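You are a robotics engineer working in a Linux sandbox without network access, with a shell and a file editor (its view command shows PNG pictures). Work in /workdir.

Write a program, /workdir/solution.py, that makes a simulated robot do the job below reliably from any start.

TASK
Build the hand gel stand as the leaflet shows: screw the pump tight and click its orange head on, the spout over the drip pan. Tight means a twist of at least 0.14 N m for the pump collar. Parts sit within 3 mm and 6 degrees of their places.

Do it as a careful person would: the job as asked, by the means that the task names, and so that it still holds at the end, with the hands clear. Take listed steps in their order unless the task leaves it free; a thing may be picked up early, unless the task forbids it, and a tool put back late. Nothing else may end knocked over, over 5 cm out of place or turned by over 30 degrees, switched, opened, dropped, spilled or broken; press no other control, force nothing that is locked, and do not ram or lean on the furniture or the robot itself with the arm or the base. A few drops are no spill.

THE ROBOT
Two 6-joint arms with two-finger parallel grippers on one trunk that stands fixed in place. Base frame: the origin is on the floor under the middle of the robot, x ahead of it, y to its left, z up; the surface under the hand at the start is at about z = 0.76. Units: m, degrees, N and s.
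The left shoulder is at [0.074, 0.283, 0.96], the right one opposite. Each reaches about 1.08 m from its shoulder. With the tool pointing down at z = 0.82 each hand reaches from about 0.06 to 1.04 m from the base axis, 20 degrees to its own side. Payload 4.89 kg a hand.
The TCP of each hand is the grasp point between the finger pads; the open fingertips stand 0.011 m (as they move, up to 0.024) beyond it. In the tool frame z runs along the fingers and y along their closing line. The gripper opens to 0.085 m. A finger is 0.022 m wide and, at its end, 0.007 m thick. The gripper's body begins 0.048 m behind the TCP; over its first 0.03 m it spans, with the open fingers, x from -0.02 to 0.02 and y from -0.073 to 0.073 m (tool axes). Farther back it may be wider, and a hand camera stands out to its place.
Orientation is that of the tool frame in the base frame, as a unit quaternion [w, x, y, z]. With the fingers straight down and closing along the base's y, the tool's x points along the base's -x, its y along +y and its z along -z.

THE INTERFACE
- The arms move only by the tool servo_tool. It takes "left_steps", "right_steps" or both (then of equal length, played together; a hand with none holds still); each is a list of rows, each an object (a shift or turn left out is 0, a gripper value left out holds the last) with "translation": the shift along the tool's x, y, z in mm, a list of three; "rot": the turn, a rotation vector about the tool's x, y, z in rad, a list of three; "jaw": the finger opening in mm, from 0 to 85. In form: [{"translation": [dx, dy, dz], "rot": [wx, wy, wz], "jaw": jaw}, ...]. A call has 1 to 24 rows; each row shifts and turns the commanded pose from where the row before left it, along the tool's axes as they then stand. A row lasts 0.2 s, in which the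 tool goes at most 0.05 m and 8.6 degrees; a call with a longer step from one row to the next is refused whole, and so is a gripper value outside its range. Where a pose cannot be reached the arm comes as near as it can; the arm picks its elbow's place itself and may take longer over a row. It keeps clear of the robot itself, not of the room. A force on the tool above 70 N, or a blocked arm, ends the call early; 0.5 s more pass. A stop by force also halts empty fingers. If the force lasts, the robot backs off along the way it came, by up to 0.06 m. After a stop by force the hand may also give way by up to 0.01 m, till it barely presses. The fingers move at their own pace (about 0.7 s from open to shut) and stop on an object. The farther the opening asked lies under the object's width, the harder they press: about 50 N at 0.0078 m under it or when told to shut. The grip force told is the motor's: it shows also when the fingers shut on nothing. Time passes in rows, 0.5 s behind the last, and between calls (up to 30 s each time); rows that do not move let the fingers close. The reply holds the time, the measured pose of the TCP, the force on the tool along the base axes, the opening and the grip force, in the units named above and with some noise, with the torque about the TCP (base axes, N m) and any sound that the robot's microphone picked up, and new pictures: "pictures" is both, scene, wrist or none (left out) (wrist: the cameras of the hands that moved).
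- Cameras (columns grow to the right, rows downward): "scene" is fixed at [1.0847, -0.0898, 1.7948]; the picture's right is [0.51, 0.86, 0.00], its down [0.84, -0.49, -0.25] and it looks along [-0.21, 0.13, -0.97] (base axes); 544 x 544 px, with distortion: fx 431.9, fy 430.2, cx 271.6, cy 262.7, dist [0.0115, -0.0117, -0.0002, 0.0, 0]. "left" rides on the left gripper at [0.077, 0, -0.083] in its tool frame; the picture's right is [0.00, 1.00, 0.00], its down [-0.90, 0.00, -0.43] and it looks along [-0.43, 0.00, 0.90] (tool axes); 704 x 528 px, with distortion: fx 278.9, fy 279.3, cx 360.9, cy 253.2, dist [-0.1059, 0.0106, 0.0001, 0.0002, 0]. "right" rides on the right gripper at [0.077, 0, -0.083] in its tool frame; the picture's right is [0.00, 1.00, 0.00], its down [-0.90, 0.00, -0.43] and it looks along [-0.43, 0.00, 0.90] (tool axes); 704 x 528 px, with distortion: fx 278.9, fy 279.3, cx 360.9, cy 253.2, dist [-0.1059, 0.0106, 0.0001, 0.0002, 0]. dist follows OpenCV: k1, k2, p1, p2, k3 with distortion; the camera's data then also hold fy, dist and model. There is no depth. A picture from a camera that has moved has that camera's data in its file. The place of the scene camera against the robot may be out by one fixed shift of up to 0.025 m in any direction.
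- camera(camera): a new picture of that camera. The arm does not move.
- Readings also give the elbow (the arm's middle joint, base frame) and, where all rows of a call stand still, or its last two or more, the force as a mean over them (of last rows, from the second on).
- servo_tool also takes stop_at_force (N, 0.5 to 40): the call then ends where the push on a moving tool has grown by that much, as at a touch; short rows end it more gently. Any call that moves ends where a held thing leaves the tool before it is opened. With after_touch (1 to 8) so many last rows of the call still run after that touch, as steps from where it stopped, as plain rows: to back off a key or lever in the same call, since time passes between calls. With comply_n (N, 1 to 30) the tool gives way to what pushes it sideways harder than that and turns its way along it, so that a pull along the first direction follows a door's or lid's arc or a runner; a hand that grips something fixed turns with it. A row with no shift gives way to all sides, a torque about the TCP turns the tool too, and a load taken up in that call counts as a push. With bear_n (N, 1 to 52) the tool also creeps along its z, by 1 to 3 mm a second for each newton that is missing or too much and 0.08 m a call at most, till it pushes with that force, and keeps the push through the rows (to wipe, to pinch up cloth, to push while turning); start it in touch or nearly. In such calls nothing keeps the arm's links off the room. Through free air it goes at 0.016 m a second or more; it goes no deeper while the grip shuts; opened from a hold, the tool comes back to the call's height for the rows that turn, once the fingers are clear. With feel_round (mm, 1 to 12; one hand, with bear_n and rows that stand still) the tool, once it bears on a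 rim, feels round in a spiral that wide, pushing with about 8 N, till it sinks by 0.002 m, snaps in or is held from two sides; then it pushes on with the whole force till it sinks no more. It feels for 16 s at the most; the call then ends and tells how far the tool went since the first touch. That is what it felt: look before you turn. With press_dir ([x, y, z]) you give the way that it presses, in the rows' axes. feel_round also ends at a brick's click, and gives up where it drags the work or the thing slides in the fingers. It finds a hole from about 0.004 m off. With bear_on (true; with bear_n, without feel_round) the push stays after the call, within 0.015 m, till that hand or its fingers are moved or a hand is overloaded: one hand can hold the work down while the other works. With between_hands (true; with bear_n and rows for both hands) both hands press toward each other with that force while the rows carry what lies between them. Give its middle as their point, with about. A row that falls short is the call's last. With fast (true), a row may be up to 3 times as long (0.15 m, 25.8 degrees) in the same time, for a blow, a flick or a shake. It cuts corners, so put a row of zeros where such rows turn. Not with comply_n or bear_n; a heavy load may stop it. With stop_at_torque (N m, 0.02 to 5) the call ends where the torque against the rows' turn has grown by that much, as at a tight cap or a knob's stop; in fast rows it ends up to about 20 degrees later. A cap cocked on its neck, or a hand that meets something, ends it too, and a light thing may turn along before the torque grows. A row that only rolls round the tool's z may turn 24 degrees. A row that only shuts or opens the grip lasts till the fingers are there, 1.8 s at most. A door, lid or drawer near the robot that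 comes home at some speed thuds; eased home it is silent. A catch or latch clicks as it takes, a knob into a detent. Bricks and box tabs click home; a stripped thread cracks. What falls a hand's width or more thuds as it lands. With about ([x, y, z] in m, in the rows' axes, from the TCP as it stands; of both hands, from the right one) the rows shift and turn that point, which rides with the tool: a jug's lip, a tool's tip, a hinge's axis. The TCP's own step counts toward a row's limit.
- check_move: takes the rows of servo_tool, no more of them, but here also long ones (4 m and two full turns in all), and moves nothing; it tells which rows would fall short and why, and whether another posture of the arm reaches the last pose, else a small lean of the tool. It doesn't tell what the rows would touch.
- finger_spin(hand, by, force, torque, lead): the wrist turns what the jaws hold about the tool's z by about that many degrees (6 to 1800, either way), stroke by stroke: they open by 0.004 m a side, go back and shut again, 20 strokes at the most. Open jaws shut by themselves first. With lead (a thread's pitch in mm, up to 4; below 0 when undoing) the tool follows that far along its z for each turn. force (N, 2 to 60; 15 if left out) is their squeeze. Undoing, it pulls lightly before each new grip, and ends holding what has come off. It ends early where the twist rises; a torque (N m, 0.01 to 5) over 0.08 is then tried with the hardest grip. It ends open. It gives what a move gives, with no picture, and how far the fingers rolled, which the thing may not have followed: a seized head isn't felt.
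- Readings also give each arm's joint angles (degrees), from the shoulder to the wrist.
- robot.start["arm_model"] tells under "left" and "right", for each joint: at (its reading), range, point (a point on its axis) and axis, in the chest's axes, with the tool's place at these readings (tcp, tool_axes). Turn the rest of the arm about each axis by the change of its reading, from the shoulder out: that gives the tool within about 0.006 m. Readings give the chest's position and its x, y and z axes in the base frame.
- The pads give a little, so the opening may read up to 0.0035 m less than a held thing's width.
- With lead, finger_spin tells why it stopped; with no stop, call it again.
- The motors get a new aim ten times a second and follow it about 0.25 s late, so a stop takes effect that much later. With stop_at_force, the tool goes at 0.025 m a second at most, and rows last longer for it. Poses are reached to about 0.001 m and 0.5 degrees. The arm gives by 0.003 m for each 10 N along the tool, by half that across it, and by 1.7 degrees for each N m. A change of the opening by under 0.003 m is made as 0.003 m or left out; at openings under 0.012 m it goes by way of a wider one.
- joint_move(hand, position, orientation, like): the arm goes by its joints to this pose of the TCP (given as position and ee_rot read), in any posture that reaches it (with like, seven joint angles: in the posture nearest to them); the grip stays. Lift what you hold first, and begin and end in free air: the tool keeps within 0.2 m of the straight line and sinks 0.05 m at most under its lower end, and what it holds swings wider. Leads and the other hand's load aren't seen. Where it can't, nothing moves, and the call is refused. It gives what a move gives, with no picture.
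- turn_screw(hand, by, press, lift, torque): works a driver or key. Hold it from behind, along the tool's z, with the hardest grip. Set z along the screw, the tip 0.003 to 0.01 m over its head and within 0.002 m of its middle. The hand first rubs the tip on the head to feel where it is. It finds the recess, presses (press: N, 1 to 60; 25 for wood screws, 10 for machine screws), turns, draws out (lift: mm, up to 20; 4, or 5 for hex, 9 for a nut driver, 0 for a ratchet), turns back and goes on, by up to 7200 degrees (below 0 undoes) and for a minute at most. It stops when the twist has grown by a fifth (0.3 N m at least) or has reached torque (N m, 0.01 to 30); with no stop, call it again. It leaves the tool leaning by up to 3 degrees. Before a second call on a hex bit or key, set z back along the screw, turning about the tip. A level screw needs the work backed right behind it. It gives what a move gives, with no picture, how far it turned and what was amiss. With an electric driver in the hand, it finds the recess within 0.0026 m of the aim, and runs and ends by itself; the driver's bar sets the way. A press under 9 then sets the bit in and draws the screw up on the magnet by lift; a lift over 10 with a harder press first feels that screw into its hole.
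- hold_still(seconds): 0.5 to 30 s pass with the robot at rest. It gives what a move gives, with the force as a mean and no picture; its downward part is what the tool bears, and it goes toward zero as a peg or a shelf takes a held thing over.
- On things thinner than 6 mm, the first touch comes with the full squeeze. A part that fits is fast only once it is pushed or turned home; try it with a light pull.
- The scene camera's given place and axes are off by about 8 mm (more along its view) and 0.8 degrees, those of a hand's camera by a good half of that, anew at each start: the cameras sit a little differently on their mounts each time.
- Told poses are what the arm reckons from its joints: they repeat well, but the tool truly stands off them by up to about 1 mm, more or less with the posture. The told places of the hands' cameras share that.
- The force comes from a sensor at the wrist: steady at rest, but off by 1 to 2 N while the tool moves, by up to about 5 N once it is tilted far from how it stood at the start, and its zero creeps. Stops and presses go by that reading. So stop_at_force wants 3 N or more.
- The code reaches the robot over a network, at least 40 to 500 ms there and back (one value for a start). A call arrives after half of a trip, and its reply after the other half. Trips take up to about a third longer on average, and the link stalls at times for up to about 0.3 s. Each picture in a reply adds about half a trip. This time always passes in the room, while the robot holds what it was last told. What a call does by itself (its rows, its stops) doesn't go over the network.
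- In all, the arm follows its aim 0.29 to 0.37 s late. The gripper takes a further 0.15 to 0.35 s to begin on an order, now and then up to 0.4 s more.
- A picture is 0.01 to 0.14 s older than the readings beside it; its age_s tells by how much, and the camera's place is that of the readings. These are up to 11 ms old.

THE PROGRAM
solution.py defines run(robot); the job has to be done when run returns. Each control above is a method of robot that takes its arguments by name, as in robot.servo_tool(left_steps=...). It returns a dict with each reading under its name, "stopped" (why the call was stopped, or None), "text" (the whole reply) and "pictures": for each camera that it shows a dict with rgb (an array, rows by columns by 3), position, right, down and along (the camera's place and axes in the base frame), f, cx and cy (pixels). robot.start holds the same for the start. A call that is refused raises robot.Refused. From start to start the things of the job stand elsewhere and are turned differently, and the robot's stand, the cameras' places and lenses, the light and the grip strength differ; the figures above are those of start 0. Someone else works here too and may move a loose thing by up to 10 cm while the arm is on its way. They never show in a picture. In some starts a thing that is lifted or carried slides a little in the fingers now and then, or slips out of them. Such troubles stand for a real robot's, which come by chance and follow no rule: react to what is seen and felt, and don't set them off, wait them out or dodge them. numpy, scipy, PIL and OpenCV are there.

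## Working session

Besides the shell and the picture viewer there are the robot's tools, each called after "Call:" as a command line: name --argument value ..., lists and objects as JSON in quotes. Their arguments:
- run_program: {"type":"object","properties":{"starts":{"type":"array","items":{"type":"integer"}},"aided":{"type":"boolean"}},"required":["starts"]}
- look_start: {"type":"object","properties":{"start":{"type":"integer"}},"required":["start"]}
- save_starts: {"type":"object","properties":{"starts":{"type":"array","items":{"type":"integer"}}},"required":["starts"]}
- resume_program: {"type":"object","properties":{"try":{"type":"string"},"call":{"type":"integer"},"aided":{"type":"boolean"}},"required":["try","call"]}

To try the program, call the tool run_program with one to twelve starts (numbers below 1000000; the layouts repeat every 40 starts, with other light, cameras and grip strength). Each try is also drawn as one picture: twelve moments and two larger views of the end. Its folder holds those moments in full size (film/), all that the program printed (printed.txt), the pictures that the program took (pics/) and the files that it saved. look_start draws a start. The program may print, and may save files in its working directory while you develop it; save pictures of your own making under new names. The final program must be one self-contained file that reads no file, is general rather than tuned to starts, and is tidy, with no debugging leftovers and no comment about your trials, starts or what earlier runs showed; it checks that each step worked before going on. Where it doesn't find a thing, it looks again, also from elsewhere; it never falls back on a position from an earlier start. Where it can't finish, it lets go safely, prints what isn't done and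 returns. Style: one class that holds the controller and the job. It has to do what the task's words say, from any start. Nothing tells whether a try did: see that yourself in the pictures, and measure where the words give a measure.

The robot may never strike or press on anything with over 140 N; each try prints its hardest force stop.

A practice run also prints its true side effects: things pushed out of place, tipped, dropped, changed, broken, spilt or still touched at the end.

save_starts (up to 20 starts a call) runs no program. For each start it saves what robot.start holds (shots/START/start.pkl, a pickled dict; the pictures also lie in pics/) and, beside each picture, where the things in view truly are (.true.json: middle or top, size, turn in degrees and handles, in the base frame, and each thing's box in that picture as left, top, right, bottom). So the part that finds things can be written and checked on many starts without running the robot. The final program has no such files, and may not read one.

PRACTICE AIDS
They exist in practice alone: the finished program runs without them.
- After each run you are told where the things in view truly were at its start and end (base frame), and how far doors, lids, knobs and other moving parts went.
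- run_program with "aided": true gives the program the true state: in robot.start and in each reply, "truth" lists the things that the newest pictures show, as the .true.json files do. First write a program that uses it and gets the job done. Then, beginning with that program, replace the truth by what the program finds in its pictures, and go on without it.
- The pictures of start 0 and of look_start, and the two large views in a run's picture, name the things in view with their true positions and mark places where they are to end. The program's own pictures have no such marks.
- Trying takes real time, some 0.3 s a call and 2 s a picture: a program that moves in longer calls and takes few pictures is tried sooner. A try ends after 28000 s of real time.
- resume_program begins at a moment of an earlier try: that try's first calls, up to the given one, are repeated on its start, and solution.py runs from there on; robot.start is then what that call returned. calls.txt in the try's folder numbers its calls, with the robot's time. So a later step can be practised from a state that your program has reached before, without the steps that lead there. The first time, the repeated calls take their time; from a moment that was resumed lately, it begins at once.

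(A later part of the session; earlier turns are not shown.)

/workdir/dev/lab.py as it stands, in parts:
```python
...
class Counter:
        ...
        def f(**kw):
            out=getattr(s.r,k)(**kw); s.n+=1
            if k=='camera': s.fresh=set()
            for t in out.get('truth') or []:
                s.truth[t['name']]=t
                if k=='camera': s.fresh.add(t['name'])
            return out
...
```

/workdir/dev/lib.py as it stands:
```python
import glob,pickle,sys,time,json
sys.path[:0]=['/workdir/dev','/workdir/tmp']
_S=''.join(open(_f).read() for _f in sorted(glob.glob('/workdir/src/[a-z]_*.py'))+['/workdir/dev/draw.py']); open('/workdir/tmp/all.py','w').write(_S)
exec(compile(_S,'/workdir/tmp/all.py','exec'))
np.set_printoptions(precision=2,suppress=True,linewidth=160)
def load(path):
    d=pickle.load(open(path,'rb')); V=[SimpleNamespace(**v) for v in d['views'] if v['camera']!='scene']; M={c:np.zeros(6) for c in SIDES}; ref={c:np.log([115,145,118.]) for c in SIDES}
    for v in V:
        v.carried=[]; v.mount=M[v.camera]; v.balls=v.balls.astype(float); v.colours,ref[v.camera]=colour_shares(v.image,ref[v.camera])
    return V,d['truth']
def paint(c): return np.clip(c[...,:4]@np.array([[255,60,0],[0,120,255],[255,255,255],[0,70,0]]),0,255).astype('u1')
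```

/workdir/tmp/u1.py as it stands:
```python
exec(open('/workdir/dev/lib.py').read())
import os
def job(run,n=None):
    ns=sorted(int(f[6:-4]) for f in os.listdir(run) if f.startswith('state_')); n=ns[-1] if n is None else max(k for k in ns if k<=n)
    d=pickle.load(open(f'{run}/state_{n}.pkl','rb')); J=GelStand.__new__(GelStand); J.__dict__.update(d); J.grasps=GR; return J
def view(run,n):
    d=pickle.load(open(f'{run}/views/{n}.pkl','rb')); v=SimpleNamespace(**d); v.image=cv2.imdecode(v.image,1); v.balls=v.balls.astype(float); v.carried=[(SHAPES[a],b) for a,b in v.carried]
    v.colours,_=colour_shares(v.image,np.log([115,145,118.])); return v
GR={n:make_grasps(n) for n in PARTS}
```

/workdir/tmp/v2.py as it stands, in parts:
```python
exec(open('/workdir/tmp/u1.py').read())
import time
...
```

Call:
run_program --starts '[2,4,5,6,9,13,15,17,18,21,26,22]' --aided true

```text
start 2: the program ran to its end; ended at 1906 s after 724 calls; force stops 0; side effects: none; picture: runs/044_start2/film.png
truly, at the start (base frame, m): drip pan middle [0.866, -0.389, 0.777], turned -178.0 degrees; drip grid middle [0.766, -0.338, 0.78], turned 81.0 degrees; square post middle [0.695, -0.18, 0.866], turned 90.0 degrees; bottle cradle middle [0.825, -0.23, 0.786], turned 106.0 degrees; spacer sleeve middle [0.697, -0.389, 0.788], turned -12.0 degrees; empty refill bottle middle [0.787, 0.14, 0.826], turned -9.0 degrees; neck ring middle [0.919, 0.288, 0.781], turned 159.0 degrees; hand gel sign middle [0.669, 0.207, 0.816], turned 158.0 degrees; pump collar middle [0.645, -0.04, 0.788], turned -41.0 degrees; pump head middle [0.962, -0.18, 0.769], turned -7.0 degrees; gel stand leaflet middle [0.469, 0.136, 0.893], turned 87.0 degrees; wet wipe pack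 middle [0.792, -0.512, 0.785], turned 176.0 degrees; wet wipe pack middle [0.688, -0.668, 0.834], turned 2.0 degrees; wet wipe pack middle [0.808, -0.614, 0.876], turned 93.0 degrees; wet wipe pack middle [0.649, -0.686, 0.785], turned -111.0 degrees
truly, at the end (base frame, m): drip pan middle [0.858, -0.029, 0.798], turned -90.0 degrees; drip grid middle [0.857, -0.029, 0.806], turned 90.0 degrees; square post middle [0.74, -0.029, 0.871], turned 89.0 degrees; bottle cradle middle [0.775, -0.031, 0.81], turned 88.0 degrees; spacer sleeve middle [0.74, -0.029, 0.853], turned 180.0 degrees; empty refill bottle middle [0.796, -0.031, 0.85], turned -2.0 degrees; neck ring middle [0.773, -0.03, 0.891], turned 89.0 degrees; hand gel sign middle [0.74, -0.03, 0.989], turned 90.0 degrees; pump collar middle [0.796, -0.031, 0.871], turned 13.0 degrees; pump head middle [0.813, -0.031, 0.931], turned 89.0 degrees
truly, parts that move: kitchen scale tare button slides from 0 (shut) to 2 (open) mm: -0 at the start, -0 to -0 on the way, -0 at the end
At the pan: the pan is not in the hand.
At the pump: the pump is not in the hand.
At the head: the head is not in the hand.
At the head: the head has been moved.
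The stand is built.

start 4: the program ran to its end; ended at 1655 s after 629 calls; force stops 0; side effects: none; picture: runs/044_start4/film.png
truly, at the start (base frame, m): drip pan middle [0.557, 0.28, 0.781], turned 150.0 degrees; drip grid middle [0.765, 0.34, 0.78], turned -177.0 degrees; square post middle [0.805, 0.13, 0.866], turned -90.0 degrees; bottle cradle middle [0.639, 0.122, 0.786], turned -169.0 degrees; spacer sleeve middle [0.702, 0.279, 0.799], turned -110.0 degrees; empty refill bottle middle [0.712, -0.223, 0.826], turned 144.0 degrees; neck ring middle [0.613, -0.308, 0.781], turned 30.0 degrees; hand gel sign middle [0.858, -0.234, 0.816], turned 146.0 degrees; pump collar middle [0.857, 0.132, 0.788], turned 82.0 degrees; pump head middle [0.516, -0.104, 0.769], turned 122.0 degrees; wet wipe pack middle [0.602, 0.509, 0.836], turned -7.0 degrees; wet wipe pack middle [0.692, 0.565, 0.876], turned -87.0 degrees; wet wipe pack middle [0.708, 0.462, 0.785], turned -4.0 degrees; gel stand foot middle [0.693, -0.02, 0.783], turned -90.0 degrees; green parts board middle [0.71, -0.02, 0.808], turned -90.0 degrees; travel wipe sachet middle [0.453, 0.538, 0.815], turned -78.0 degrees
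truly, at the end (base frame, m): drip pan middle [0.642, -0.02, 0.798], turned 90.0 degrees; drip grid middle [0.642, -0.02, 0.806], turned 90.0 degrees; square post middle [0.76, -0.02, 0.871], turned -91.0 degrees; bottle cradle middle [0.725, -0.02, 0.81], turned -91.0 degrees; spacer sleeve middle [0.76, -0.021, 0.853], turned 180.0 degrees; empty refill bottle middle [0.704, -0.02, 0.85], turned 89.0 degrees; neck ring middle [0.727, -0.02, 0.891], turned -91.0 degrees; hand gel sign middle [0.76, -0.02, 0.989], turned -91.0 degrees; pump collar middle [0.704, -0.02, 0.871], turned 155.0 degrees; pump head middle [0.687, -0.02, 0.931], turned -90.0 degrees; travel wipe sachet middle [0.453, 0.538, 0.815], turned -78.0 degrees; wet wipe pack middle [0.602, 0.509, 0.836], turned -7.0 degrees; wet wipe pack middle [0.434, 0.488, 0.785], turned -40.0 degrees; wet wipe pack middle [0.597, 0.648, 0.834], turned -165.0 degrees; wet wipe pack middle [0.514, 0.559, 0.785], turned -37.0 degrees; wet wipe pack middle [0.692, 0.565, 0.876], turned -87.0 degrees
truly, parts that move: kitchen scale tare button slides from 0 (shut) to 2 (open) mm: -0 at the start, -0 to -0 on the way, -0 at the end
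The stand is built.

start 5: the program ran to its end; ended at 1767 s after 690 calls; force stops 0; side effects: none; picture: runs/044_start5/film.png
truly, at the start (base frame, m): drip pan middle [0.466, 0.047, 0.777], turned 166.0 degrees; drip grid middle [0.724, 0.255, 0.78], turned -107.0 degrees; square post middle [0.755, 0.08, 0.866], turned -90.0 degrees; bottle cradle middle [0.597, 0.187, 0.786], turned -170.0 degrees; spacer sleeve middle [0.797, 0.309, 0.774], turned 141.0 degrees; empty refill bottle middle [0.65, -0.22, 0.826], turned -86.0 degrees; neck ring middle [0.63, -0.317, 0.781], turned -69.0 degrees; hand gel sign middle [0.792, -0.275, 0.816], turned -105.0 degrees; pump collar middle [0.786, -0.089, 0.788], turned 116.0 degrees; pump head middle [0.508, -0.117, 0.78], turned -158.0 degrees; wet wipe pack middle [0.642, 0.515, 0.876], turned -87.0 degrees; wet wipe pack middle [0.552, 0.459, 0.836], turned -7.0 degrees; wet wipe pack middle [0.658, 0.412, 0.785], turned -4.0 degrees; wet wipe pack middle [0.763, 0.568, 0.834], turned -178.0 degrees; wet wipe pack middle [0.547, 0.598, 0.834], turned -165.0 degrees; gel stand foot middle [0.643, -0.07, 0.783], turned -90.0 degrees
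truly, at the end (base frame, m): drip pan middle [0.592, -0.07, 0.798], turned 90.0 degrees; drip grid middle [0.592, -0.069, 0.806], turned 90.0 degrees; square post middle [0.71, -0.07, 0.871], turned -91.0 degrees; bottle cradle middle [0.676, -0.07, 0.81], turned -92.0 degrees; spacer sleeve middle [0.71, -0.071, 0.853], turned -1.0 degrees; empty refill bottle middle [0.655, -0.069, 0.85], turned -92.0 degrees; neck ring middle [0.677, -0.07, 0.891], turned -91.0 degrees; hand gel sign middle [0.71, -0.071, 0.989], turned -90.0 degrees; pump collar middle [0.655, -0.069, 0.871], turned -23.0 degrees; pump head middle [0.637, -0.069, 0.931], turned -90.0 degrees; travel wipe sachet middle [0.403, 0.488, 0.815], turned -78.0 degrees; wet wipe pack middle [0.642, 0.515, 0.876], turned -87.0 degrees; wet wipe pack middle [0.552, 0.459, 0.836], turned -7.0 degrees; wet wipe pack middle [0.464, 0.509, 0.785], turned -37.0 degrees; wet wipe pack middle [0.384, 0.438, 0.785], turned -40.0 degrees
truly, parts that move: kitchen scale tare button slides from 0 (shut) to 2 (open) mm: -0 at the start, -0 to -0 on the way, -0 at the end
The bottle does not go in.
At the bottle: there is no free way for the right arm.
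The stand is built.

start 6: the program ran to its end; ended at 3247 s after 1254 calls; force stops 0; side effects: none; picture: runs/044_start6/film.png
truly, at the start (base frame, m): drip pan middle [0.517, 0.033, 0.777], turned -120.0 degrees; drip grid middle [0.838, 0.123, 0.78], turned 156.0 degrees; square post middle [0.805, 0.03, 0.866], turned -90.0 degrees; bottle cradle middle [0.529, 0.169, 0.782], turned -79.0 degrees; spacer sleeve middle [0.763, 0.273, 0.774], turned 158.0 degrees; empty refill bottle middle [0.731, -0.448, 0.826], turned -144.0 degrees; neck ring middle [0.532, -0.128, 0.776], turned 164.0 degrees; hand gel sign middle [0.811, -0.337, 0.816], turned 1.0 degrees; pump collar middle [0.888, -0.235, 0.787], turned 108.0 degrees; pump head middle [0.589, -0.308, 0.78], turned 130.0 degrees; wet wipe pack middle [0.602, 0.409, 0.836], turned -7.0 degrees; gel stand foot middle [0.693, -0.12, 0.783], turned -90.0 degrees; green parts board middle [0.71, -0.12, 0.808], turned -90.0 degrees; wet wipe pack middle [0.692, 0.465, 0.876], turned -87.0 degrees; travel wipe sachet middle [0.453, 0.438, 0.815], turned -78.0 degrees; wet wipe pack middle [0.434, 0.388, 0.785], turned -40.0 degrees
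truly, at the end (base frame, m): drip pan middle [0.642, -0.12, 0.798], turned -90.0 degrees; drip grid middle [0.643, -0.119, 0.806], turned 90.0 degrees; square post middle [0.76, -0.12, 0.871], turned -90.0 degrees; bottle cradle middle [0.726, -0.12, 0.81], turned -90.0 degrees; spacer sleeve middle [0.76, -0.12, 0.853], turned 90.0 degrees; empty refill bottle middle [0.705, -0.12, 0.85], turned -91.0 degrees; neck ring middle [0.728, -0.12, 0.891], turned -90.0 degrees; hand gel sign middle [0.761, -0.121, 0.989], turned 90.0 degrees; pump collar middle [0.705, -0.12, 0.871], turned 119.0 degrees; pump head middle [0.687, -0.12, 0.93], turned -90.0 degrees; travel wipe sachet middle [0.453, 0.438, 0.815], turned -78.0 degrees; wet wipe pack middle [0.597, 0.548, 0.834], turned -165.0 degrees; travel wipe sachet middle [0.383, 0.566, 0.766], turned -126.0 degrees; wet wipe pack middle [0.514, 0.459, 0.785], turned -37.0 degrees; wet wipe pack middle [0.602, 0.409, 0.836], turned -7.0 degrees; wet wipe pack middle [0.692, 0.465, 0.876], turned -87.0 degrees
truly, parts that move: kitchen scale tare button slides from 0 (shut) to 2 (open) mm: -0 at the start, -0 to -0 on the way, -0 at the end
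At the sleeve: the fingers met something.
At the pump: the right arm did not get through: None.
At the sign: the sign is not in the hand.
At the sign: the sign is not in the hand.
At the sign: not found: sign.
At the sign: not found: sign.
At the sign: not found: sign.
At the sign: not found: sign.
At the sign: not found: sign.
The sign does not go in.
The stand is built.

start 9: the program ran to its end; ended at 1420 s after 551 calls; force stops 0; side effects: none; picture: runs/044_start9/film.png
truly, at the start (base frame, m): drip pan middle [0.524, 0.296, 0.77], turned 89.0 degrees; drip grid middle [0.858, 0.323, 0.78], turned -78.0 degrees; square post middle [0.805, 0.13, 0.866], turned -90.0 degrees; bottle cradle middle [0.629, 0.102, 0.786], turned -104.0 degrees; spacer sleeve middle [0.862, 0.214, 0.799], turned 68.0 degrees; empty refill bottle middle [0.828, -0.435, 0.802], turned 24.0 degrees; neck ring middle [0.64, -0.336, 0.781], turned -70.0 degrees; hand gel sign middle [0.778, -0.241, 0.816], turned -9.0 degrees; pump collar middle [0.902, -0.045, 0.777], turned -22.0 degrees; pump head middle [0.581, -0.136, 0.78], turned 115.0 degrees; wet wipe pack middle [0.602, 0.509, 0.836], turned -7.0 degrees; wet wipe pack middle [0.692, 0.565, 0.876], turned -87.0 degrees; kitchen scale middle [0.74, -0.5, 0.769], turned -90.0 degrees; wet wipe pack middle [0.708, 0.462, 0.785], turned -4.0 degrees; kitchen scale tare button middle [0.654, -0.555, 0.779], slid to -0.0 (shut 0.0, open 0.002); travel wipe sachet middle [0.453, 0.538, 0.815], turned -78.0 degrees
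truly, at the end (base frame, m): drip pan middle [0.643, -0.021, 0.798], turned 90.0 degrees; drip grid middle [0.643, -0.02, 0.806], turned 90.0 degrees; square post middle [0.76, -0.02, 0.871], turned -90.0 degrees; bottle cradle middle [0.725, -0.02, 0.81], turned -91.0 degrees; spacer sleeve middle [0.76, -0.021, 0.853], turned 0.0 degrees; empty refill bottle middle [0.704, -0.019, 0.85], turned 89.0 degrees; neck ring middle [0.728, -0.021, 0.891], turned -90.0 degrees; hand gel sign middle [0.76, -0.02, 0.989], turned 89.0 degrees; pump collar middle [0.704, -0.019, 0.871], turned -92.0 degrees; pump head middle [0.686, -0.019, 0.931], turned -90.0 degrees; travel wipe sachet middle [0.453, 0.538, 0.815], turned -78.0 degrees; wet wipe pack middle [0.602, 0.509, 0.836], turned -7.0 degrees; wet wipe pack middle [0.434, 0.488, 0.785], turned -40.0 degrees; wet wipe pack middle [0.597, 0.648, 0.834], turned -165.0 degrees; wet wipe pack middle [0.514, 0.559, 0.785], turned -37.0 degrees; wet wipe pack middle [0.692, 0.565, 0.876], turned -87.0 degrees
truly, parts that move: kitchen scale tare button slides from 0 (shut) to 2 (open) mm: -0 at the start, -0 to -0 on the way, -0 at the end
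The stand is built.

start 13: the program ran to its end; ended at 1339 s after 533 calls; force stops 0; side effects: none; picture: runs/044_start13/film.png
truly, at the start (base frame, m): drip pan middle [0.481, 0.217, 0.777], turned 107.0 degrees; drip grid middle [0.733, 0.353, 0.78], turned -79.0 degrees; square post middle [0.755, 0.18, 0.866], turned -90.0 degrees; bottle cradle middle [0.634, 0.278, 0.786], turned -167.0 degrees; spacer sleeve middle [0.834, 0.221, 0.788], turned -21.0 degrees; empty refill bottle middle [0.65, -0.12, 0.826], turned -86.0 degrees; neck ring middle [0.592, -0.288, 0.781], turned -63.0 degrees; hand gel sign middle [0.755, -0.235, 0.816], turned -90.0 degrees; pump collar middle [0.785, 0.038, 0.788], turned -107.0 degrees; pump head middle [0.458, 0.051, 0.769], turned -83.0 degrees; wet wipe pack middle [0.642, 0.615, 0.876], turned -87.0 degrees; gel stand foot middle [0.643, 0.03, 0.783], turned -90.0 degrees; wet wipe pack middle [0.552, 0.559, 0.836], turned -7.0 degrees; green parts board middle [0.66, 0.03, 0.808], turned -90.0 degrees; wet wipe pack middle [0.658, 0.512, 0.785], turned -4.0 degrees; wet wipe pack middle [0.763, 0.668, 0.834], turned -178.0 degrees
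truly, at the end (base frame, m): drip pan middle [0.591, 0.03, 0.798], turned 90.0 degrees; drip grid middle [0.592, 0.03, 0.806], turned 90.0 degrees; square post middle [0.71, 0.03, 0.871], turned -91.0 degrees; bottle cradle middle [0.676, 0.03, 0.81], turned -91.0 degrees; spacer sleeve middle [0.71, 0.029, 0.853], turned 0.0 degrees; empty refill bottle middle [0.654, 0.031, 0.85], turned -92.0 degrees; neck ring middle [0.677, 0.03, 0.891], turned -90.0 degrees; hand gel sign middle [0.71, 0.029, 0.989], turned -90.0 degrees; pump collar middle [0.654, 0.031, 0.871], turned 87.0 degrees; pump head middle [0.636, 0.031, 0.931], turned -90.0 degrees; travel wipe sachet middle [0.403, 0.588, 0.815], turned -78.0 degrees; wet wipe pack middle [0.552, 0.559, 0.836], turned -7.0 degrees; wet wipe pack middle [0.642, 0.615, 0.876], turned -87.0 degrees; wet wipe pack middle [0.384, 0.538, 0.785], turned -40.0 degrees; wet wipe pack middle [0.547, 0.698, 0.834], turned -165.0 degrees; wet wipe pack middle [0.464, 0.609, 0.785], turned -37.0 degrees
truly, parts that move: kitchen scale tare button slides from 0 (shut) to 2 (open) mm: -0 at the start, -0 to -0 on the way, -0 at the end
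The stand is built.

start 15: the program ran to its end; ended at 1787 s after 716 calls; force stops 0; side effects: none; picture: runs/044_start15/film.png
truly, at the start (base frame, m): drip pan middle [0.541, 0.315, 0.779], turned 29.0 degrees; drip grid middle [0.868, 0.285, 0.78], turned -28.0 degrees; square post middle [0.805, 0.13, 0.866], turned -90.0 degrees; bottle cradle middle [0.508, 0.157, 0.781], turned 110.0 degrees; spacer sleeve middle [0.758, 0.24, 0.799], turned 43.0 degrees; empty refill bottle middle [0.7, -0.17, 0.826], turned -86.0 degrees; neck ring middle [0.605, -0.279, 0.781], turned -123.0 degrees; hand gel sign middle [0.839, -0.221, 0.816], turned 39.0 degrees; pump collar middle [0.862, 0.003, 0.788], turned 23.0 degrees; pump head middle [0.526, 0.03, 0.769], turned -179.0 degrees; wet wipe pack middle [0.602, 0.509, 0.836], turned -7.0 degrees; wet wipe pack middle [0.692, 0.565, 0.876], turned -87.0 degrees; wet wipe pack middle [0.708, 0.462, 0.785], turned -4.0 degrees; travel wipe sachet middle [0.453, 0.538, 0.815], turned -78.0 degrees; wet wipe pack middle [0.514, 0.559, 0.785], turned -37.0 degrees; wet wipe pack middle [0.597, 0.648, 0.834], turned -165.0 degrees
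truly, at the end (base frame, m): drip pan middle [0.641, -0.02, 0.798], turned -90.0 degrees; drip grid middle [0.64, -0.021, 0.806], turned -90.0 degrees; square post middle [0.76, -0.02, 0.871], turned -90.0 degrees; bottle cradle middle [0.726, -0.019, 0.81], turned -92.0 degrees; spacer sleeve middle [0.76, -0.02, 0.853], turned -1.0 degrees; empty refill bottle middle [0.704, -0.019, 0.85], turned -91.0 degrees; neck ring middle [0.727, -0.02, 0.891], turned -90.0 degrees; hand gel sign middle [0.76, -0.02, 0.989], turned 90.0 degrees; pump collar middle [0.704, -0.019, 0.871], turned -166.0 degrees; pump head middle [0.686, -0.019, 0.931], turned -90.0 degrees; travel wipe sachet middle [0.453, 0.538, 0.815], turned -78.0 degrees; wet wipe pack middle [0.602, 0.509, 0.836], turned -7.0 degrees; wet wipe pack middle [0.434, 0.488, 0.785], turned -40.0 degrees; wet wipe pack middle [0.597, 0.648, 0.834], turned -165.0 degrees; wet wipe pack middle [0.514, 0.559, 0.785], turned -37.0 degrees; wet wipe pack middle [0.692, 0.565, 0.876], turned -87.0 degrees
truly, parts that move: kitchen scale tare button slides from 0 (shut) to 2 (open) mm: -0 at the start, -0 to -0 on the way, -0 at the end
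At the grid: the grid is not in the hand.
The stand is built.

start 17: the program ran to its end; ended at 1324 s after 581 calls; force stops 0; side effects: none; picture: runs/044_start17/film.png
truly, at the start (base frame, m): drip pan middle [0.934, -0.321, 0.777], turned -149.0 degrees; drip grid middle [0.721, -0.303, 0.785], turned 121.0 degrees; square post middle [0.645, -0.18, 0.866], turned 90.0 degrees; bottle cradle middle [0.851, -0.194, 0.786], turned -33.0 degrees; spacer sleeve middle [0.541, -0.326, 0.774], turned -97.0 degrees; empty refill bottle middle [0.75, 0.12, 0.826], turned 94.0 degrees; neck ring middle [0.899, 0.117, 0.78], turned -31.0 degrees; hand gel sign middle [0.589, 0.196, 0.816], turned -171.0 degrees; pump collar middle [0.593, 0.01, 0.777], turned 0.0 degrees; pump head middle [0.903, -0.07, 0.78], turned 110.0 degrees; gel stand leaflet middle [0.399, 0.0, 0.893], turned 92.0 degrees; wet wipe pack middle [0.742, -0.512, 0.785], turned 176.0 degrees; gel stand foot middle [0.757, -0.03, 0.783], turned 90.0 degrees; wet wipe pack middle [0.758, -0.615, 0.876], turned 93.0 degrees; green parts board middle [0.74, -0.03, 0.808], turned 90.0 degrees; wet wipe pack middle [0.848, -0.559, 0.836], turned 173.0 degrees
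truly, at the end (base frame, m): drip pan middle [0.807, -0.03, 0.798], turned -90.0 degrees; drip grid middle [0.808, -0.03, 0.806], turned -90.0 degrees; square post middle [0.69, -0.03, 0.871], turned 90.0 degrees; bottle cradle middle [0.724, -0.029, 0.81], turned 90.0 degrees; spacer sleeve middle [0.69, -0.029, 0.853], turned 0.0 degrees; empty refill bottle middle [0.746, -0.029, 0.85], turned 90.0 degrees; neck ring middle [0.723, -0.03, 0.891], turned 90.0 degrees; hand gel sign middle [0.69, -0.03, 0.989], turned 90.0 degrees; pump collar middle [0.746, -0.029, 0.871], turned -95.0 degrees; pump head middle [0.764, -0.029, 0.93], turned 90.0 degrees
truly, parts that move: kitchen scale tare button slides from 0 (shut) to 2 (open) mm: -0 at the start, -0 to -0 on the way, -0 at the end
The stand is built.

start 18: the program ran to its end; ended at 1410 s after 556 calls; force stops 0; side effects: none; picture: runs/044_start18/film.png
truly, at the start (base frame, m): drip pan middle [1.003, -0.009, 0.77], turned 172.0 degrees; drip grid middle [0.697, -0.382, 0.78], turned 162.0 degrees; square post middle [0.695, -0.18, 0.866], turned 90.0 degrees; bottle cradle middle [0.913, -0.161, 0.786], turned 65.0 degrees; spacer sleeve middle [0.671, -0.286, 0.799], turned 8.0 degrees; empty refill bottle middle [0.8, 0.12, 0.826], turned 94.0 degrees; neck ring middle [0.861, 0.269, 0.781], turned 52.0 degrees; hand gel sign middle [0.663, 0.198, 0.816], turned 136.0 degrees; pump collar middle [0.638, -0.179, 0.788], turned -81.0 degrees; pump head middle [0.953, 0.073, 0.78], turned 106.0 degrees; kitchen scale middle [0.76, 0.45, 0.769], turned 90.0 degrees; gel stand leaflet middle [0.448, 0.105, 0.893], turned 94.0 degrees; kitchen scale tare button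 middle [0.846, 0.505, 0.779], slid to -0.0 (shut 0.0, open 0.002); green parts board middle [0.79, -0.03, 0.808], turned 90.0 degrees; gel stand foot middle [0.807, -0.03, 0.783], turned 90.0 degrees
truly, at the end (base frame, m): drip pan middle [0.858, -0.03, 0.798], turned -90.0 degrees; drip grid middle [0.858, -0.03, 0.806], turned -90.0 degrees; square post middle [0.74, -0.03, 0.871], turned 90.0 degrees; bottle cradle middle [0.774, -0.03, 0.81], turned 90.0 degrees; spacer sleeve middle [0.74, -0.03, 0.853], turned 0.0 degrees; empty refill bottle middle [0.796, -0.03, 0.85], turned 88.0 degrees; neck ring middle [0.772, -0.03, 0.891], turned 90.0 degrees; hand gel sign middle [0.74, -0.03, 0.989], turned 90.0 degrees; pump collar middle [0.796, -0.03, 0.871], turned 17.0 degrees; pump head middle [0.814, -0.03, 0.931], turned 89.0 degrees; spray bottle middle [0.42, 0.69, 0.895], turned -70.0 degrees
truly, parts that move: kitchen scale tare button slides from 0 (shut) to 2 (open) mm: -0 at the start, -0 to -0 on the way, -0 at the end
The stand is built.

start 21: the program ran to its end; ended at 1687 s after 717 calls; force stops 0; side effects: none; picture: runs/044_start21/film.png
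truly, at the start (base frame, m): drip pan middle [0.774, -0.248, 0.781], turned 8.0 degrees; drip grid middle [0.582, -0.467, 0.78], turned 82.0 degrees; square post middle [0.645, -0.28, 0.866], turned 90.0 degrees; bottle cradle middle [0.927, -0.233, 0.775], turned -179.0 degrees; spacer sleeve middle [0.715, -0.327, 0.799], turned 111.0 degrees; empty refill bottle middle [0.75, 0.02, 0.826], turned 94.0 degrees; neck ring middle [0.794, 0.141, 0.781], turned -79.0 degrees; hand gel sign middle [0.544, 0.028, 0.792], turned -94.0 degrees; pump collar middle [0.678, -0.008, 0.788], turned -35.0 degrees; pump head middle [0.932, -0.049, 0.769], turned -177.0 degrees; wet wipe pack middle [0.742, -0.612, 0.785], turned 176.0 degrees; wet wipe pack middle [0.758, -0.714, 0.876], turned 93.0 degrees; gel stand leaflet middle [0.417, -0.157, 0.893], turned 86.0 degrees; wet wipe pack middle [0.638, -0.768, 0.834], turned 2.0 degrees; wet wipe pack middle [0.849, -0.659, 0.836], turned 173.0 degrees; wet wipe pack middle [0.599, -0.786, 0.785], turned -111.0 degrees
truly, at the end (base frame, m): drip pan middle [0.808, -0.13, 0.798], turned 90.0 degrees; drip grid middle [0.809, -0.13, 0.806], turned 90.0 degrees; square post middle [0.69, -0.13, 0.871], turned 89.0 degrees; bottle cradle middle [0.724, -0.13, 0.81], turned 88.0 degrees; spacer sleeve middle [0.69, -0.129, 0.853], turned 179.0 degrees; empty refill bottle middle [0.746, -0.131, 0.85], turned -2.0 degrees; neck ring middle [0.722, -0.13, 0.891], turned 89.0 degrees; hand gel sign middle [0.69, -0.129, 0.989], turned 90.0 degrees; pump collar middle [0.746, -0.131, 0.871], turned 67.0 degrees; pump head middle [0.764, -0.131, 0.931], turned 89.0 degrees; spray bottle trigger middle [0.357, 0.625, 0.985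], turned to -0.0 degrees (shut 0.0, open 20.0); spray bottle middle [0.37, 0.59, 0.895], turned -70.0 degrees; sponge middle [0.53, 0.58, 0.776]
truly, parts that move: kitchen scale tare button slides from 0 (shut) to 2 (open) mm: -0 at the start, -0 to -0 on the way, -0 at the end; spray bottle trigger turns from 0 (shut) to 20 (open) degrees: -0 at the start, -0 to -0 on the way, -0 at the end
At the grid: the grid is not in the hand.
At the ring: the ring has been moved.
At the pump: the fingers met something.
The stand is built.

start 26: the program ran to its end; ended at 1572 s after 582 calls; force stops 0; side effects: none; picture: runs/044_start26/film.png
truly, at the start (base frame, m): drip pan middle [0.919, -0.148, 0.781], turned -31.0 degrees; drip grid middle [0.668, -0.198, 0.78], turned -106.0 degrees; square post middle [0.745, -0.08, 0.866], turned 90.0 degrees; bottle cradle middle [0.901, -0.046, 0.786], turned -93.0 degrees; spacer sleeve middle [0.829, -0.226, 0.799], turned -6.0 degrees; empty refill bottle middle [0.857, 0.182, 0.826], turned 82.0 degrees; neck ring middle [0.888, 0.351, 0.781], turned 41.0 degrees; hand gel sign middle [0.643, 0.214, 0.786], turned -90.0 degrees; pump collar middle [0.684, -0.028, 0.776], turned -37.0 degrees; pump head middle [0.926, 0.234, 0.78], turned -9.0 degrees; gel stand leaflet middle [0.52, 0.11, 0.893], turned 90.0 degrees; green parts board middle [0.84, 0.07, 0.808], turned 90.0 degrees; gel stand foot middle [0.857, 0.07, 0.783], turned 90.0 degrees
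truly, at the end (base frame, m): drip pan middle [0.908, 0.07, 0.798], turned 90.0 degrees; drip grid middle [0.909, 0.069, 0.806], turned -90.0 degrees; square post middle [0.79, 0.07, 0.871], turned 89.0 degrees; bottle cradle middle [0.824, 0.069, 0.81], turned 88.0 degrees; spacer sleeve middle [0.79, 0.07, 0.853], turned 89.0 degrees; empty refill bottle middle [0.846, 0.068, 0.85], turned 88.0 degrees; neck ring middle [0.823, 0.07, 0.891], turned 89.0 degrees; hand gel sign middle [0.79, 0.07, 0.989], turned -91.0 degrees; pump collar middle [0.846, 0.068, 0.871], turned 40.0 degrees; pump head middle [0.864, 0.068, 0.93], turned 90.0 degrees
truly, parts that move: kitchen scale tare button slides from 0 (shut) to 2 (open) mm: -0 at the start, -0 to -0 on the way, -0 at the end
The stand is built.

start 22: the program ran to its end; ended at 1597 s after 668 calls; force stops 0; side effects: none; picture: runs/044_start22/film.png
truly, at the start (base frame, m): drip pan middle [0.569, 0.21, 0.781], turned -176.0 degrees; drip grid middle [0.744, 0.275, 0.785], turned -12.0 degrees; square post middle [0.805, 0.13, 0.866], turned -90.0 degrees; bottle cradle middle [0.594, 0.126, 0.786], turned -99.0 degrees; spacer sleeve middle [0.912, 0.281, 0.774], turned -87.0 degrees; empty refill bottle middle [0.912, -0.221, 0.788], turned 126.0 degrees; neck ring middle [0.666, -0.282, 0.781], turned 150.0 degrees; hand gel sign middle [0.805, -0.285, 0.816], turned -90.0 degrees; pump collar middle [0.731, 0.118, 0.788], turned 161.0 degrees; pump head middle [0.521, -0.131, 0.769], turned -35.0 degrees; wet wipe pack middle [0.692, 0.565, 0.876], turned -87.0 degrees; wet wipe pack middle [0.602, 0.509, 0.836], turned -7.0 degrees; wet wipe pack middle [0.708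, 0.462, 0.785], turned -4.0 degrees; gel stand foot middle [0.693, -0.02, 0.783], turned -90.0 degrees; green parts board middle [0.71, -0.02, 0.808], turned -90.0 degrees; wet wipe pack middle [0.813, 0.618, 0.834], turned -178.0 degrees
truly, at the end (base frame, m): drip pan middle [0.642, -0.02, 0.798], turned -90.0 degrees; drip grid middle [0.641, -0.021, 0.806], turned -90.0 degrees; square post middle [0.76, -0.02, 0.871], turned 180.0 degrees; bottle cradle middle [0.726, -0.02, 0.81], turned -91.0 degrees; spacer sleeve middle [0.76, -0.02, 0.853], turned -90.0 degrees; empty refill bottle middle [0.705, -0.02, 0.85], turned 89.0 degrees; neck ring middle [0.728, -0.02, 0.891], turned -91.0 degrees; hand gel sign middle [0.76, -0.02, 0.989], turned 90.0 degrees; pump collar middle [0.705, -0.02, 0.871], turned -110.0 degrees; pump head middle [0.687, -0.02, 0.931], turned -90.0 degrees; travel wipe sachet middle [0.453, 0.538, 0.815], turned -78.0 degrees; wet wipe pack middle [0.602, 0.509, 0.836], turned -7.0 degrees; wet wipe pack middle [0.434, 0.488, 0.785], turned -40.0 degrees; wet wipe pack middle [0.692, 0.565, 0.876], turned -87.0 degrees; travel wipe sachet middle [0.403, 0.697, 0.778], turned -114.0 degrees; travel wipe sachet middle [0.383, 0.666, 0.766], turned -126.0 degrees
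truly, parts that move: kitchen scale tare button slides from 0 (shut) to 2 (open) mm: -0 at the start, -0 to -0 on the way, -0 at the end
The post does not go in.
At the sleeve: the sleeve has been moved.
The stand is built.
```

```bash
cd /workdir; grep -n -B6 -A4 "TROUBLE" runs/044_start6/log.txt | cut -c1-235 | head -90
```

```text
52-[194 497] MARK cradle
53-[199 509]   measure 2 | foot 0.87/703 [0.2 0.6 0. ] err[-0.1 -1.   0.8] | cradle 0.82/1092 [-0.5 -0.4 -0.2  0.1 -0.1 -0.4] err[-0.2 -1.3 -0.1]
54-[199 509] CHECK cradle True [ 0.8 -0.1  0.4]
55-[199 509] MARK sleeve
56-[208 535]   locate sleeve left 0.91/412 [769.5 300.2 773.7] moved 0.9 tilt 89.6 err[ 0.3 -0.1 -0.1]
57-[212 543]   leg sleeve left final w 27.4 cost 15 tilt 30>60 last 0.98/135 all 0.92 [-0.1  0.1  0.   0.1 -0.1 -0. ]
58:[215 550] TROUBLE the fingers met something ['install', 'pick', 'reach', 'reach']
59-[215 550] MARK sleeve
60-[223 573] LOSE sleeve [757.2 245.7 774.1] err[13.3 22.9 -0.1]
61-[223 573]   recognise sleeve False 0.21
62-[223 573] FOUND sleeve [754.1 277.4 774.4] err[-0.2 -0.3  0.2]
--
101-[335 848]   hold pump gap 33.1/17 | 0.72/255 [-0.2 -0.2 -0.1  0.1 -0.3 -0.2] | 0.73/258 [-0.8 -0.2  0.3  0.1 -0.3 -0.2] err[ 0.2 -0.4 -0.3]
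102-[338 856]   hold pump gap 33.1/18 | 0.48/273 [-0.   0.1 -0.  -0.1 -0.3  0. ] | 0.81/281 [-2.   0.3 -2.9 -0.2 -3.8  0.1] err[ 1.2 -1.1 -0.7]
103-[338 856]   measure 1 | foot 0.82/11 [ 0.  -1.8 -0. ] err[0.4 0.6 1. ] | bottle 0.76/32 [ 0.6 -2.6  0.   0.   0.2 -0.6] err[0.6 0.4 1.6]
104-[345 876]   lower pump aside [0. 0.] h 8.6 off [-0.9 -0.7] F [ 2.3 -2.1  1. ] stop
105-[349 887]   lower pump aside [ 1.1 -0. ] h -0.3 off [ 1. -0.] F [ 2.3 -1.7  0.7] stop
106-[351 891] MARK pump
107:[353 899] TROUBLE the right arm did not get through: None ['install', 'check', 'check', 'inspect', 'photograph', 'travel']
108-[353 899] MARK pump
109-[358 908]   measure 2 | foot 0.77/469 [0.1 0.  0. ] err[ 0.3 -1.2  1. ] | pump 0.75/455 [ 1.5 -2.1 -0.3  0.1  0.  -0. ] err[-0.3 -1.1 -0.7]
110-[358 908] CHECK pump True [ 2.5 -0.3  0.2]
111-[358 908] MARK screw
--
133-[569 1369]   measure 3 | foot 0.84/741 [-0.3 -0.4 -0.1] err[ 0.3 -1.1  0.8] | bottle 0.49/919 [ 1.4 -3.7  0.5 -1.5 -0.8  1.3] err[-1.5  1.2  1.9]
134-[569 1369]   collar right shift [0.1 0.8]
135-[569 1369] MARK sign
136-[574 1384]   locate sign right 0.59/968 [ 811.  -338.3  770.6] moved 1.4 tilt 0.1 err[-0.1 -1.2 -0.9]
137-[577 1390]   leg sign right final w 5.0 cost 10 tilt 0>0 last 0.87/272 all 0.83 [ 0.1 -0.1  0.7  0.   0.1  0. ]
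138-[581 1401] STOPPED stopped in row 11 (right hand): the held thing left the tool; the commanded pose is now the measured one
139:[581 1401] TROUBLE the sign is not in the hand ['install', 'pick', 'line', 'follow']
140-[581 1401] LOSE sign [ 810.7 -338.5  816.3] err[-0.4 -0.5 44.8]
141-[605 1460]   recognise sign False 0.38
142-[605 1460] FOUND sign [ 811.3 -338.8  770.8] err[ 0.2 -0.7 -0.7]
143-[605 1460] MARK sign
144-[611 1478]   locate sign right 0.74/1195 [ 810.9 -339.4  770.6] moved 0.9 tilt 0.2 err[-0.2 -1.4 -0.9]
145-[614 1485]   leg sign right final w 5.0 cost 16 tilt 0>0 last 0.82/271 all 0.80 [ 0.1 -0.1  0.4 -0.   0.1 -0. ]
146-[618 1495] STOPPED stopped in row 8 (right hand): the held thing left the tool; the commanded pose is now the measured one
147:[618 1495] TROUBLE the sign is not in the hand ['install', 'pick', 'line', 'follow']
148-[618 1495] LOSE sign [ 811.3 -339.   813.5] err[  0.2 -24.2  41. ]
149-[640 1552]   recognise sign False 0.23
150-[673 1635]   recognise sign False 0.30
151-[709 1738]   recognise sign False 0.25
```

```bash
cd /workdir; for k in 2 4 5 6 9 13 15 17 18 21 26 22; do echo "$k: $(grep -E 'collar|tighten' runs/044_start$k/log.txt | sed 's/\[[0-9 ]*\] *//; s/ F .*//' | tr '\n' ';' | cut -c1-260)"; done
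```

```text
2: collar right shift [ 0.7 -1.2];tighten False steps 26 M 0.01 zero -0.02;tighten False steps 36 M 0.02 zero -0.01;tighten False steps 12 M 0.04 zero -0.02;tighten True steps 9 M 0.19 zero -0.02;collar right shift [-0.6 -1.1];
4: collar right shift [-1.1 -0.2];tighten False steps 0 M 0.01 zero -0.01;tighten True steps 8 M 0.20 zero -0.01;collar right shift [0.2 0.1];
5: collar right shift [-0.3  0.6];tighten False steps 34 M 0.03 zero -0.01;tighten True steps 10 M 0.22 zero -0.01;collar right shift [0.4 1.1];
6: collar right shift [-1.5  1.5];tighten False steps 36 M 0.01 zero -0.03;tighten False steps 34 M 0.01 zero -0.03;tighten False steps 20 M -0.01 zero -0.03;tighten True steps 10 M 0.20 zero -0.02;collar right shift [0.1 0.8];
9: collar right shift [0.8 0.1];tighten True steps 10 M 0.19 zero -0.02;collar right shift [-0.   0.6];
13: collar left shift [0.4 0.8];tighten True steps 10 M 0.26 zero 0.04;collar left shift [-0.7  1.2];
15: collar right shift [ 0.7 -1.3];tighten True steps 9 M 0.21 zero 0.00;collar right shift [-0.3  0.3];
17: collar right shift [1.3 0.1];tighten False steps 32 M 0.03 zero -0.03;tighten False steps 36 M 0.02 zero -0.03;tighten True steps 8 M 0.19 zero -0.01;collar right shift [0.5 0.8];
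18: collar right shift [-1.7 -1.1];tighten True steps 11 M 0.21 zero -0.01;collar right shift [ 0.1 -2. ];collar right shift [-0.   0.5];
21: collar right shift [ 0.1 -1.5];tighten False steps 32 M 0.04 zero 0.01;tighten False steps 34 M 0.03 zero 0.01;tighten False steps 24 M 0.04 zero 0.01;tighten True steps 10 M 0.23 zero 0.02;collar right shift [ 0.3 -0.9];
26: collar left shift [-0.1  0.3];tighten True steps 9 M 0.19 zero -0.01;collar left shift [0.6 0.5];
22: collar right shift [-0.6 -1.2];tighten True steps 11 M 0.24 zero 0.03;collar right shift [-1.6 -0.5];collar right shift [ 0.8 -0.2];
```

```bash
cd /workdir; sed -n '148,200p' runs/044_start6/log.txt | grep -v recognise | cut -c1-235; awk '$1>=208 && $1<=216 || $1>=349 && $1<=354' runs/044_start6/moves.txt | cut -c1-200; cat > tmp/v1.py <<'E'
exec(open('/workdir/tmp/u1.py').read())
run,a,b=sys.argv[1],int(sys.argv[2]),int(sys.argv[3])
ns=[n for n in sorted(int(f[:-4]) for f in os.listdir(run+'/views')) if a<=n<=b][:6]
ims=[]
for n in ns:
    v=view(run,n); im=cv2.resize(v.image[...,::-1].copy(),(470,352)); cv2.putText(im,str(n),(5,20),0,.7,(0,0,255),2); ims.append(im)
while len(ims)%3: ims.append(ims[0]*0)
cv2.imwrite('tmp/o.png',np.vstack([np.hstack(ims[k:k+3]) for k in range(0,len(ims),3)]))
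E
python tmp/v1.py runs/044_start6 619 645
```

```text
[618 1495] LOSE sign [ 811.3 -339.   813.5] err[  0.2 -24.2  41. ]
[1131 2942] FOUND sign [ 810.8 -318.5  770.1] err[-0.5  8.5 -4.1]
[1131 2942] MARK sign
[1136 2960]   locate sign right 0.52/1341 [ 811.3 -339.1  778.3] moved 10.0 tilt 31.4 err[-0.6 -0.9 -0.8]
[1139 2966]   leg sign right final w 29.6 cost 16 tilt 0>30 last 0.71/387 all 0.69 [-1.   0.1  0.6  0.1  1.4 -0.1]
[1144 2978]   hold sign gap 30.0/17 | 0.70/152 [ 0.   0.3 -0.5 -0.3 -2.6 -0.2] | 0.70/154 [ 0.4  0.3 -1.  -0.4 -2.5 -0.2] err[-0.6 -0.5  0.7]
[1148 2986]   hold sign gap 30.0/17 | 0.34/151 [-0.3 -0.1 -0.4 -0.5  2.1  0.1] | 0.73/230 [ 2.2 -0.8 -3.5  0.4 16.2 -0.2] err[-0.9 -0.2  0.5]
[1148 2986]   measure 2 | foot 0.95/126 [ 0.3 -0.2  0.2] err[-0.  -1.1  0.8] | post 0.73/365 [-0.3 -0.1  0.1  0.   0.1 -2.5] err[-0.1 -0.8  0.1]
[1150 2989]   hold sign gap 30.0/17 | 0.63/232 [-0.1  0.   0.  -1.3 -0.1  0.6] | 0.59/100 [ 0.1 -0.1 -0.7  0.3  3.4  0.4] | 0.82/215 [-6.7  0.2  9.9 -0.2  1.3 -0.3] err[11.9  0.1 -2.6]
[1150 2989]   measure 3 | foot 0.95/195 [-0.  -0.1 -0.1] err[-0.  -0.9  0.8] | post 0.73/485 [ 0.1  0.3  0.3  0.1  0.  -2.3] err[-0.3 -1.   0.2]
[1155 3002]   lower sign aside [0. 0.] h 11.8 off [1.1 0.1] F [1.2 1.1 1.3] stop
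[1160 3014]   lower sign aside [ 1.1 -0. ] h 12.2 off [ 1.4 -0.3] F [1.1 1.  1.8] stop
[1165 3026]   lower sign aside [0.  1.1] h 12.1 off [0.2 0.7] F [ 0.8 -0.2 11.3] stop
[1169 3037]   lower sign aside [-0.  -1.1] h 12.0 off [ 0.6 -1.4] F [1.  0.7 1.6] stop
[1173 3047]   lower sign aside [-1.1  0. ] h 12.1 off [-0.1 -0. ] F [1.  0.8 1.4] stop
[1177 3058]   lower sign aside [1.1 1.1] h 12.2 off [1.8 0.5] F [1.1 0.2 1.7] stop
[1182 3070]   lower sign aside [ 1.1 -1.1] h 12.0 off [ 1.6 -1. ] F [1.1 0.6 1.5] stop
[1186 3081]   lower sign aside [-1.1  1.1] h 11.9 off [0.  0.7] F [1.2 0.3 1.3] stop
[1190 3091]   lower sign aside [-1.1 -1.1] h 11.8 off [-0.8 -1. ] F [0.9 0.8 1.2] stop
[1194 3102]   lower sign aside [ 2.2 -0. ] h 10.9 off [ 2.7 -0.3] F [1.4 0.7 1.8] stop
[1198 3113]   lower sign aside [0.  2.2] h 12.0 off [1.  1.6] F [1.1 0.3 1.4] stop
[1204 3127]   lower sign aside [-0.  -2.2] h 16.3 off [-0.3 -1.8] F [0.2 1.  2.2] stop
[1210 3140]   lower sign aside [-2.2  0. ] h 12.0 off [-2.1  0. ] F [0.8 0.6 1.2] stop
[1214 3152]   hold sign gap 30.0/18 | 0.18/189 [ 0.3 -0.   0.   0.  -0.1  0.3] | 0.68/157 [-4.8 -0.5 10.5  0.4 -4.1  1. ] err[  0.1  23.6 -20. ]
[1218 3164] MARK sign
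[1222 3171] LOSE sign [ 812.1 -338.8  769.9] err[ 0.2 22.1 -8. ]
[1222 3171] FOUND sign [ 810.6 -337.9  770.9] err[-0.2  0.1 -0.7]
[1227 3184]   locate sign right 0.66/1153 [ 811.1 -338.6  770.6] moved 23.8 tilt 0.2 err[ 0.  -0.6 -0.9]
[1230 3191]   leg sign right final w 5.0 cost 24 tilt 0>0 last 0.83/282 all 0.80 [ 0.2  0.   0.6 -0.  -0.  -0.1]
[1235 3202]   hold sign gap 4.8/42 | 0.82/229 [ 0.  -0.  -0.3  0.2 -0.3 -0. ] | 0.82/232 [ 0.3 -0.  -0.9  0.3 -0.2 -0. ] err[-0.1 -0.5 -0.2]
[1239 3209]   hold sign gap 4.8/43 | 0.84/237 [-0.1  0.2  0.3 -0.2  0.4  0. ] | 0.84/234 [-0.5  0.1  1.3 -0.2  0.3  0. ] err[ 0.5 -1.  -0.4]
[1239 3209]   measure 2 | foot 0.81/389 [-0.2  0.3 -0.1] err[ 0.2 -1.   0.8] | post 0.74/174 [-1.1  0.2  0.1 -0.1 -0.1 -0.9] err[ 0.4 -1.5  0. ]
[1241 3211]   hold sign gap 4.8/43 | 0.75/245 [-0.1  0.   0.  -0.  -0.  -0.1] | 0.74/246 [ 0.   0.  -0.6 -0.   0.  -0.1] err[-0.5 -0.5  0.4]
[1241 3211]   measure 3 | foot 0.79/595 [-0.2 -0.4  0. ] err[ 0.4 -0.7  0.7] | post 0.75/191 [-1.1  0.5 -0.  -0.1 -0.1 -0.1] err[ 0.4 -1.4 -0.1]
[1245 3223]   lower sign aside [0. 0.] h -0.1 off [0.  0.2] F [0.4 0.  1.6] stop
209 538.1 l 3 set_jaw come_in [763.2 228.7 879.9] gap 40.0/0 F [ 0.4 -0.1  0.1] M 0.03 0.11 0.00  
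210 541.5 l 13 travel come_in [752.5 224.9 839.8] gap 40.0/0 F [-0.1 -0.5 -0.4] M 0.16 -0.10 0.02  
211 543.1 l 4 line settle [753.  226.  839.7] gap 40.0/0 F [-0.3 -0.6 -0.4] M 0.14 -0.06 0.03  
213 544.6 l 2 line reach [753.1 228.1 835. ] gap 40.0/0 F [-0.4 -0.8  0. ] M 0.11 -0.08 0.03  
214 547.9 l 19 line reach [755.3 241.8 810.4] gap 40.0/1 F [-0.6  0.2  1.2] M 0.13 0.00 0.02 stopped in row 13 (left hand): the force on the tool changed by as much as was asked; the commanded pose no
215 550.1 l 7 line back_out [752.3 225.2 839.9] gap 40.0/0 F [-0.3 -0.4 -0.8] M 0.12 -0.05 0.03  
216 555.8 l 22 travel park [ 402.3  558.8 1202. ] gap 40.0/0 F [ 0.2  0.1 -0.5] M -0.03 0.13 -0.01  
349 886.9 r 16 line lower [ 702.2 -111.4  908.9] gap 33.1/18 F [ 2.3 -1.7  0.7] M -0.07 -0.21 -0.23 stopped in row 10 (right hand): the force on the tool changed by as much as was asked; the commanded
350 888.7 r 3 set_jaw let_go [ 702.2 -111.4  908.9] gap 46.4/0 F [ 1.7 -2.1 -0.1] M -0.05 -0.09 -0.21  
351 890.6 r 9 line back_out [692.6 -78.8 906.5] gap 46.4/0 F [ 1.5 -2.2 -0.2] M -0.06 -0.08 -0.22  
352 896.4 r 24 travel photograph [ 642.6 -126.1  999.3] gap 46.4/0 F [-0.1 -1.5  0.4] M 0.13 -0.06 -0.14  
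353 898.6 r 7 travel photograph [709.4 -91.6 982.8] gap 46.4/0 F [ 0.5 -0.5  0.1] M 0.09 -0.01 -0.07  
354 900.4 r 4 travel photograph [704.  -76.  981.6] gap 46.4/0 F [ 0.1 -0.9  0.1] M 0.08 0.02 -0.08  
```

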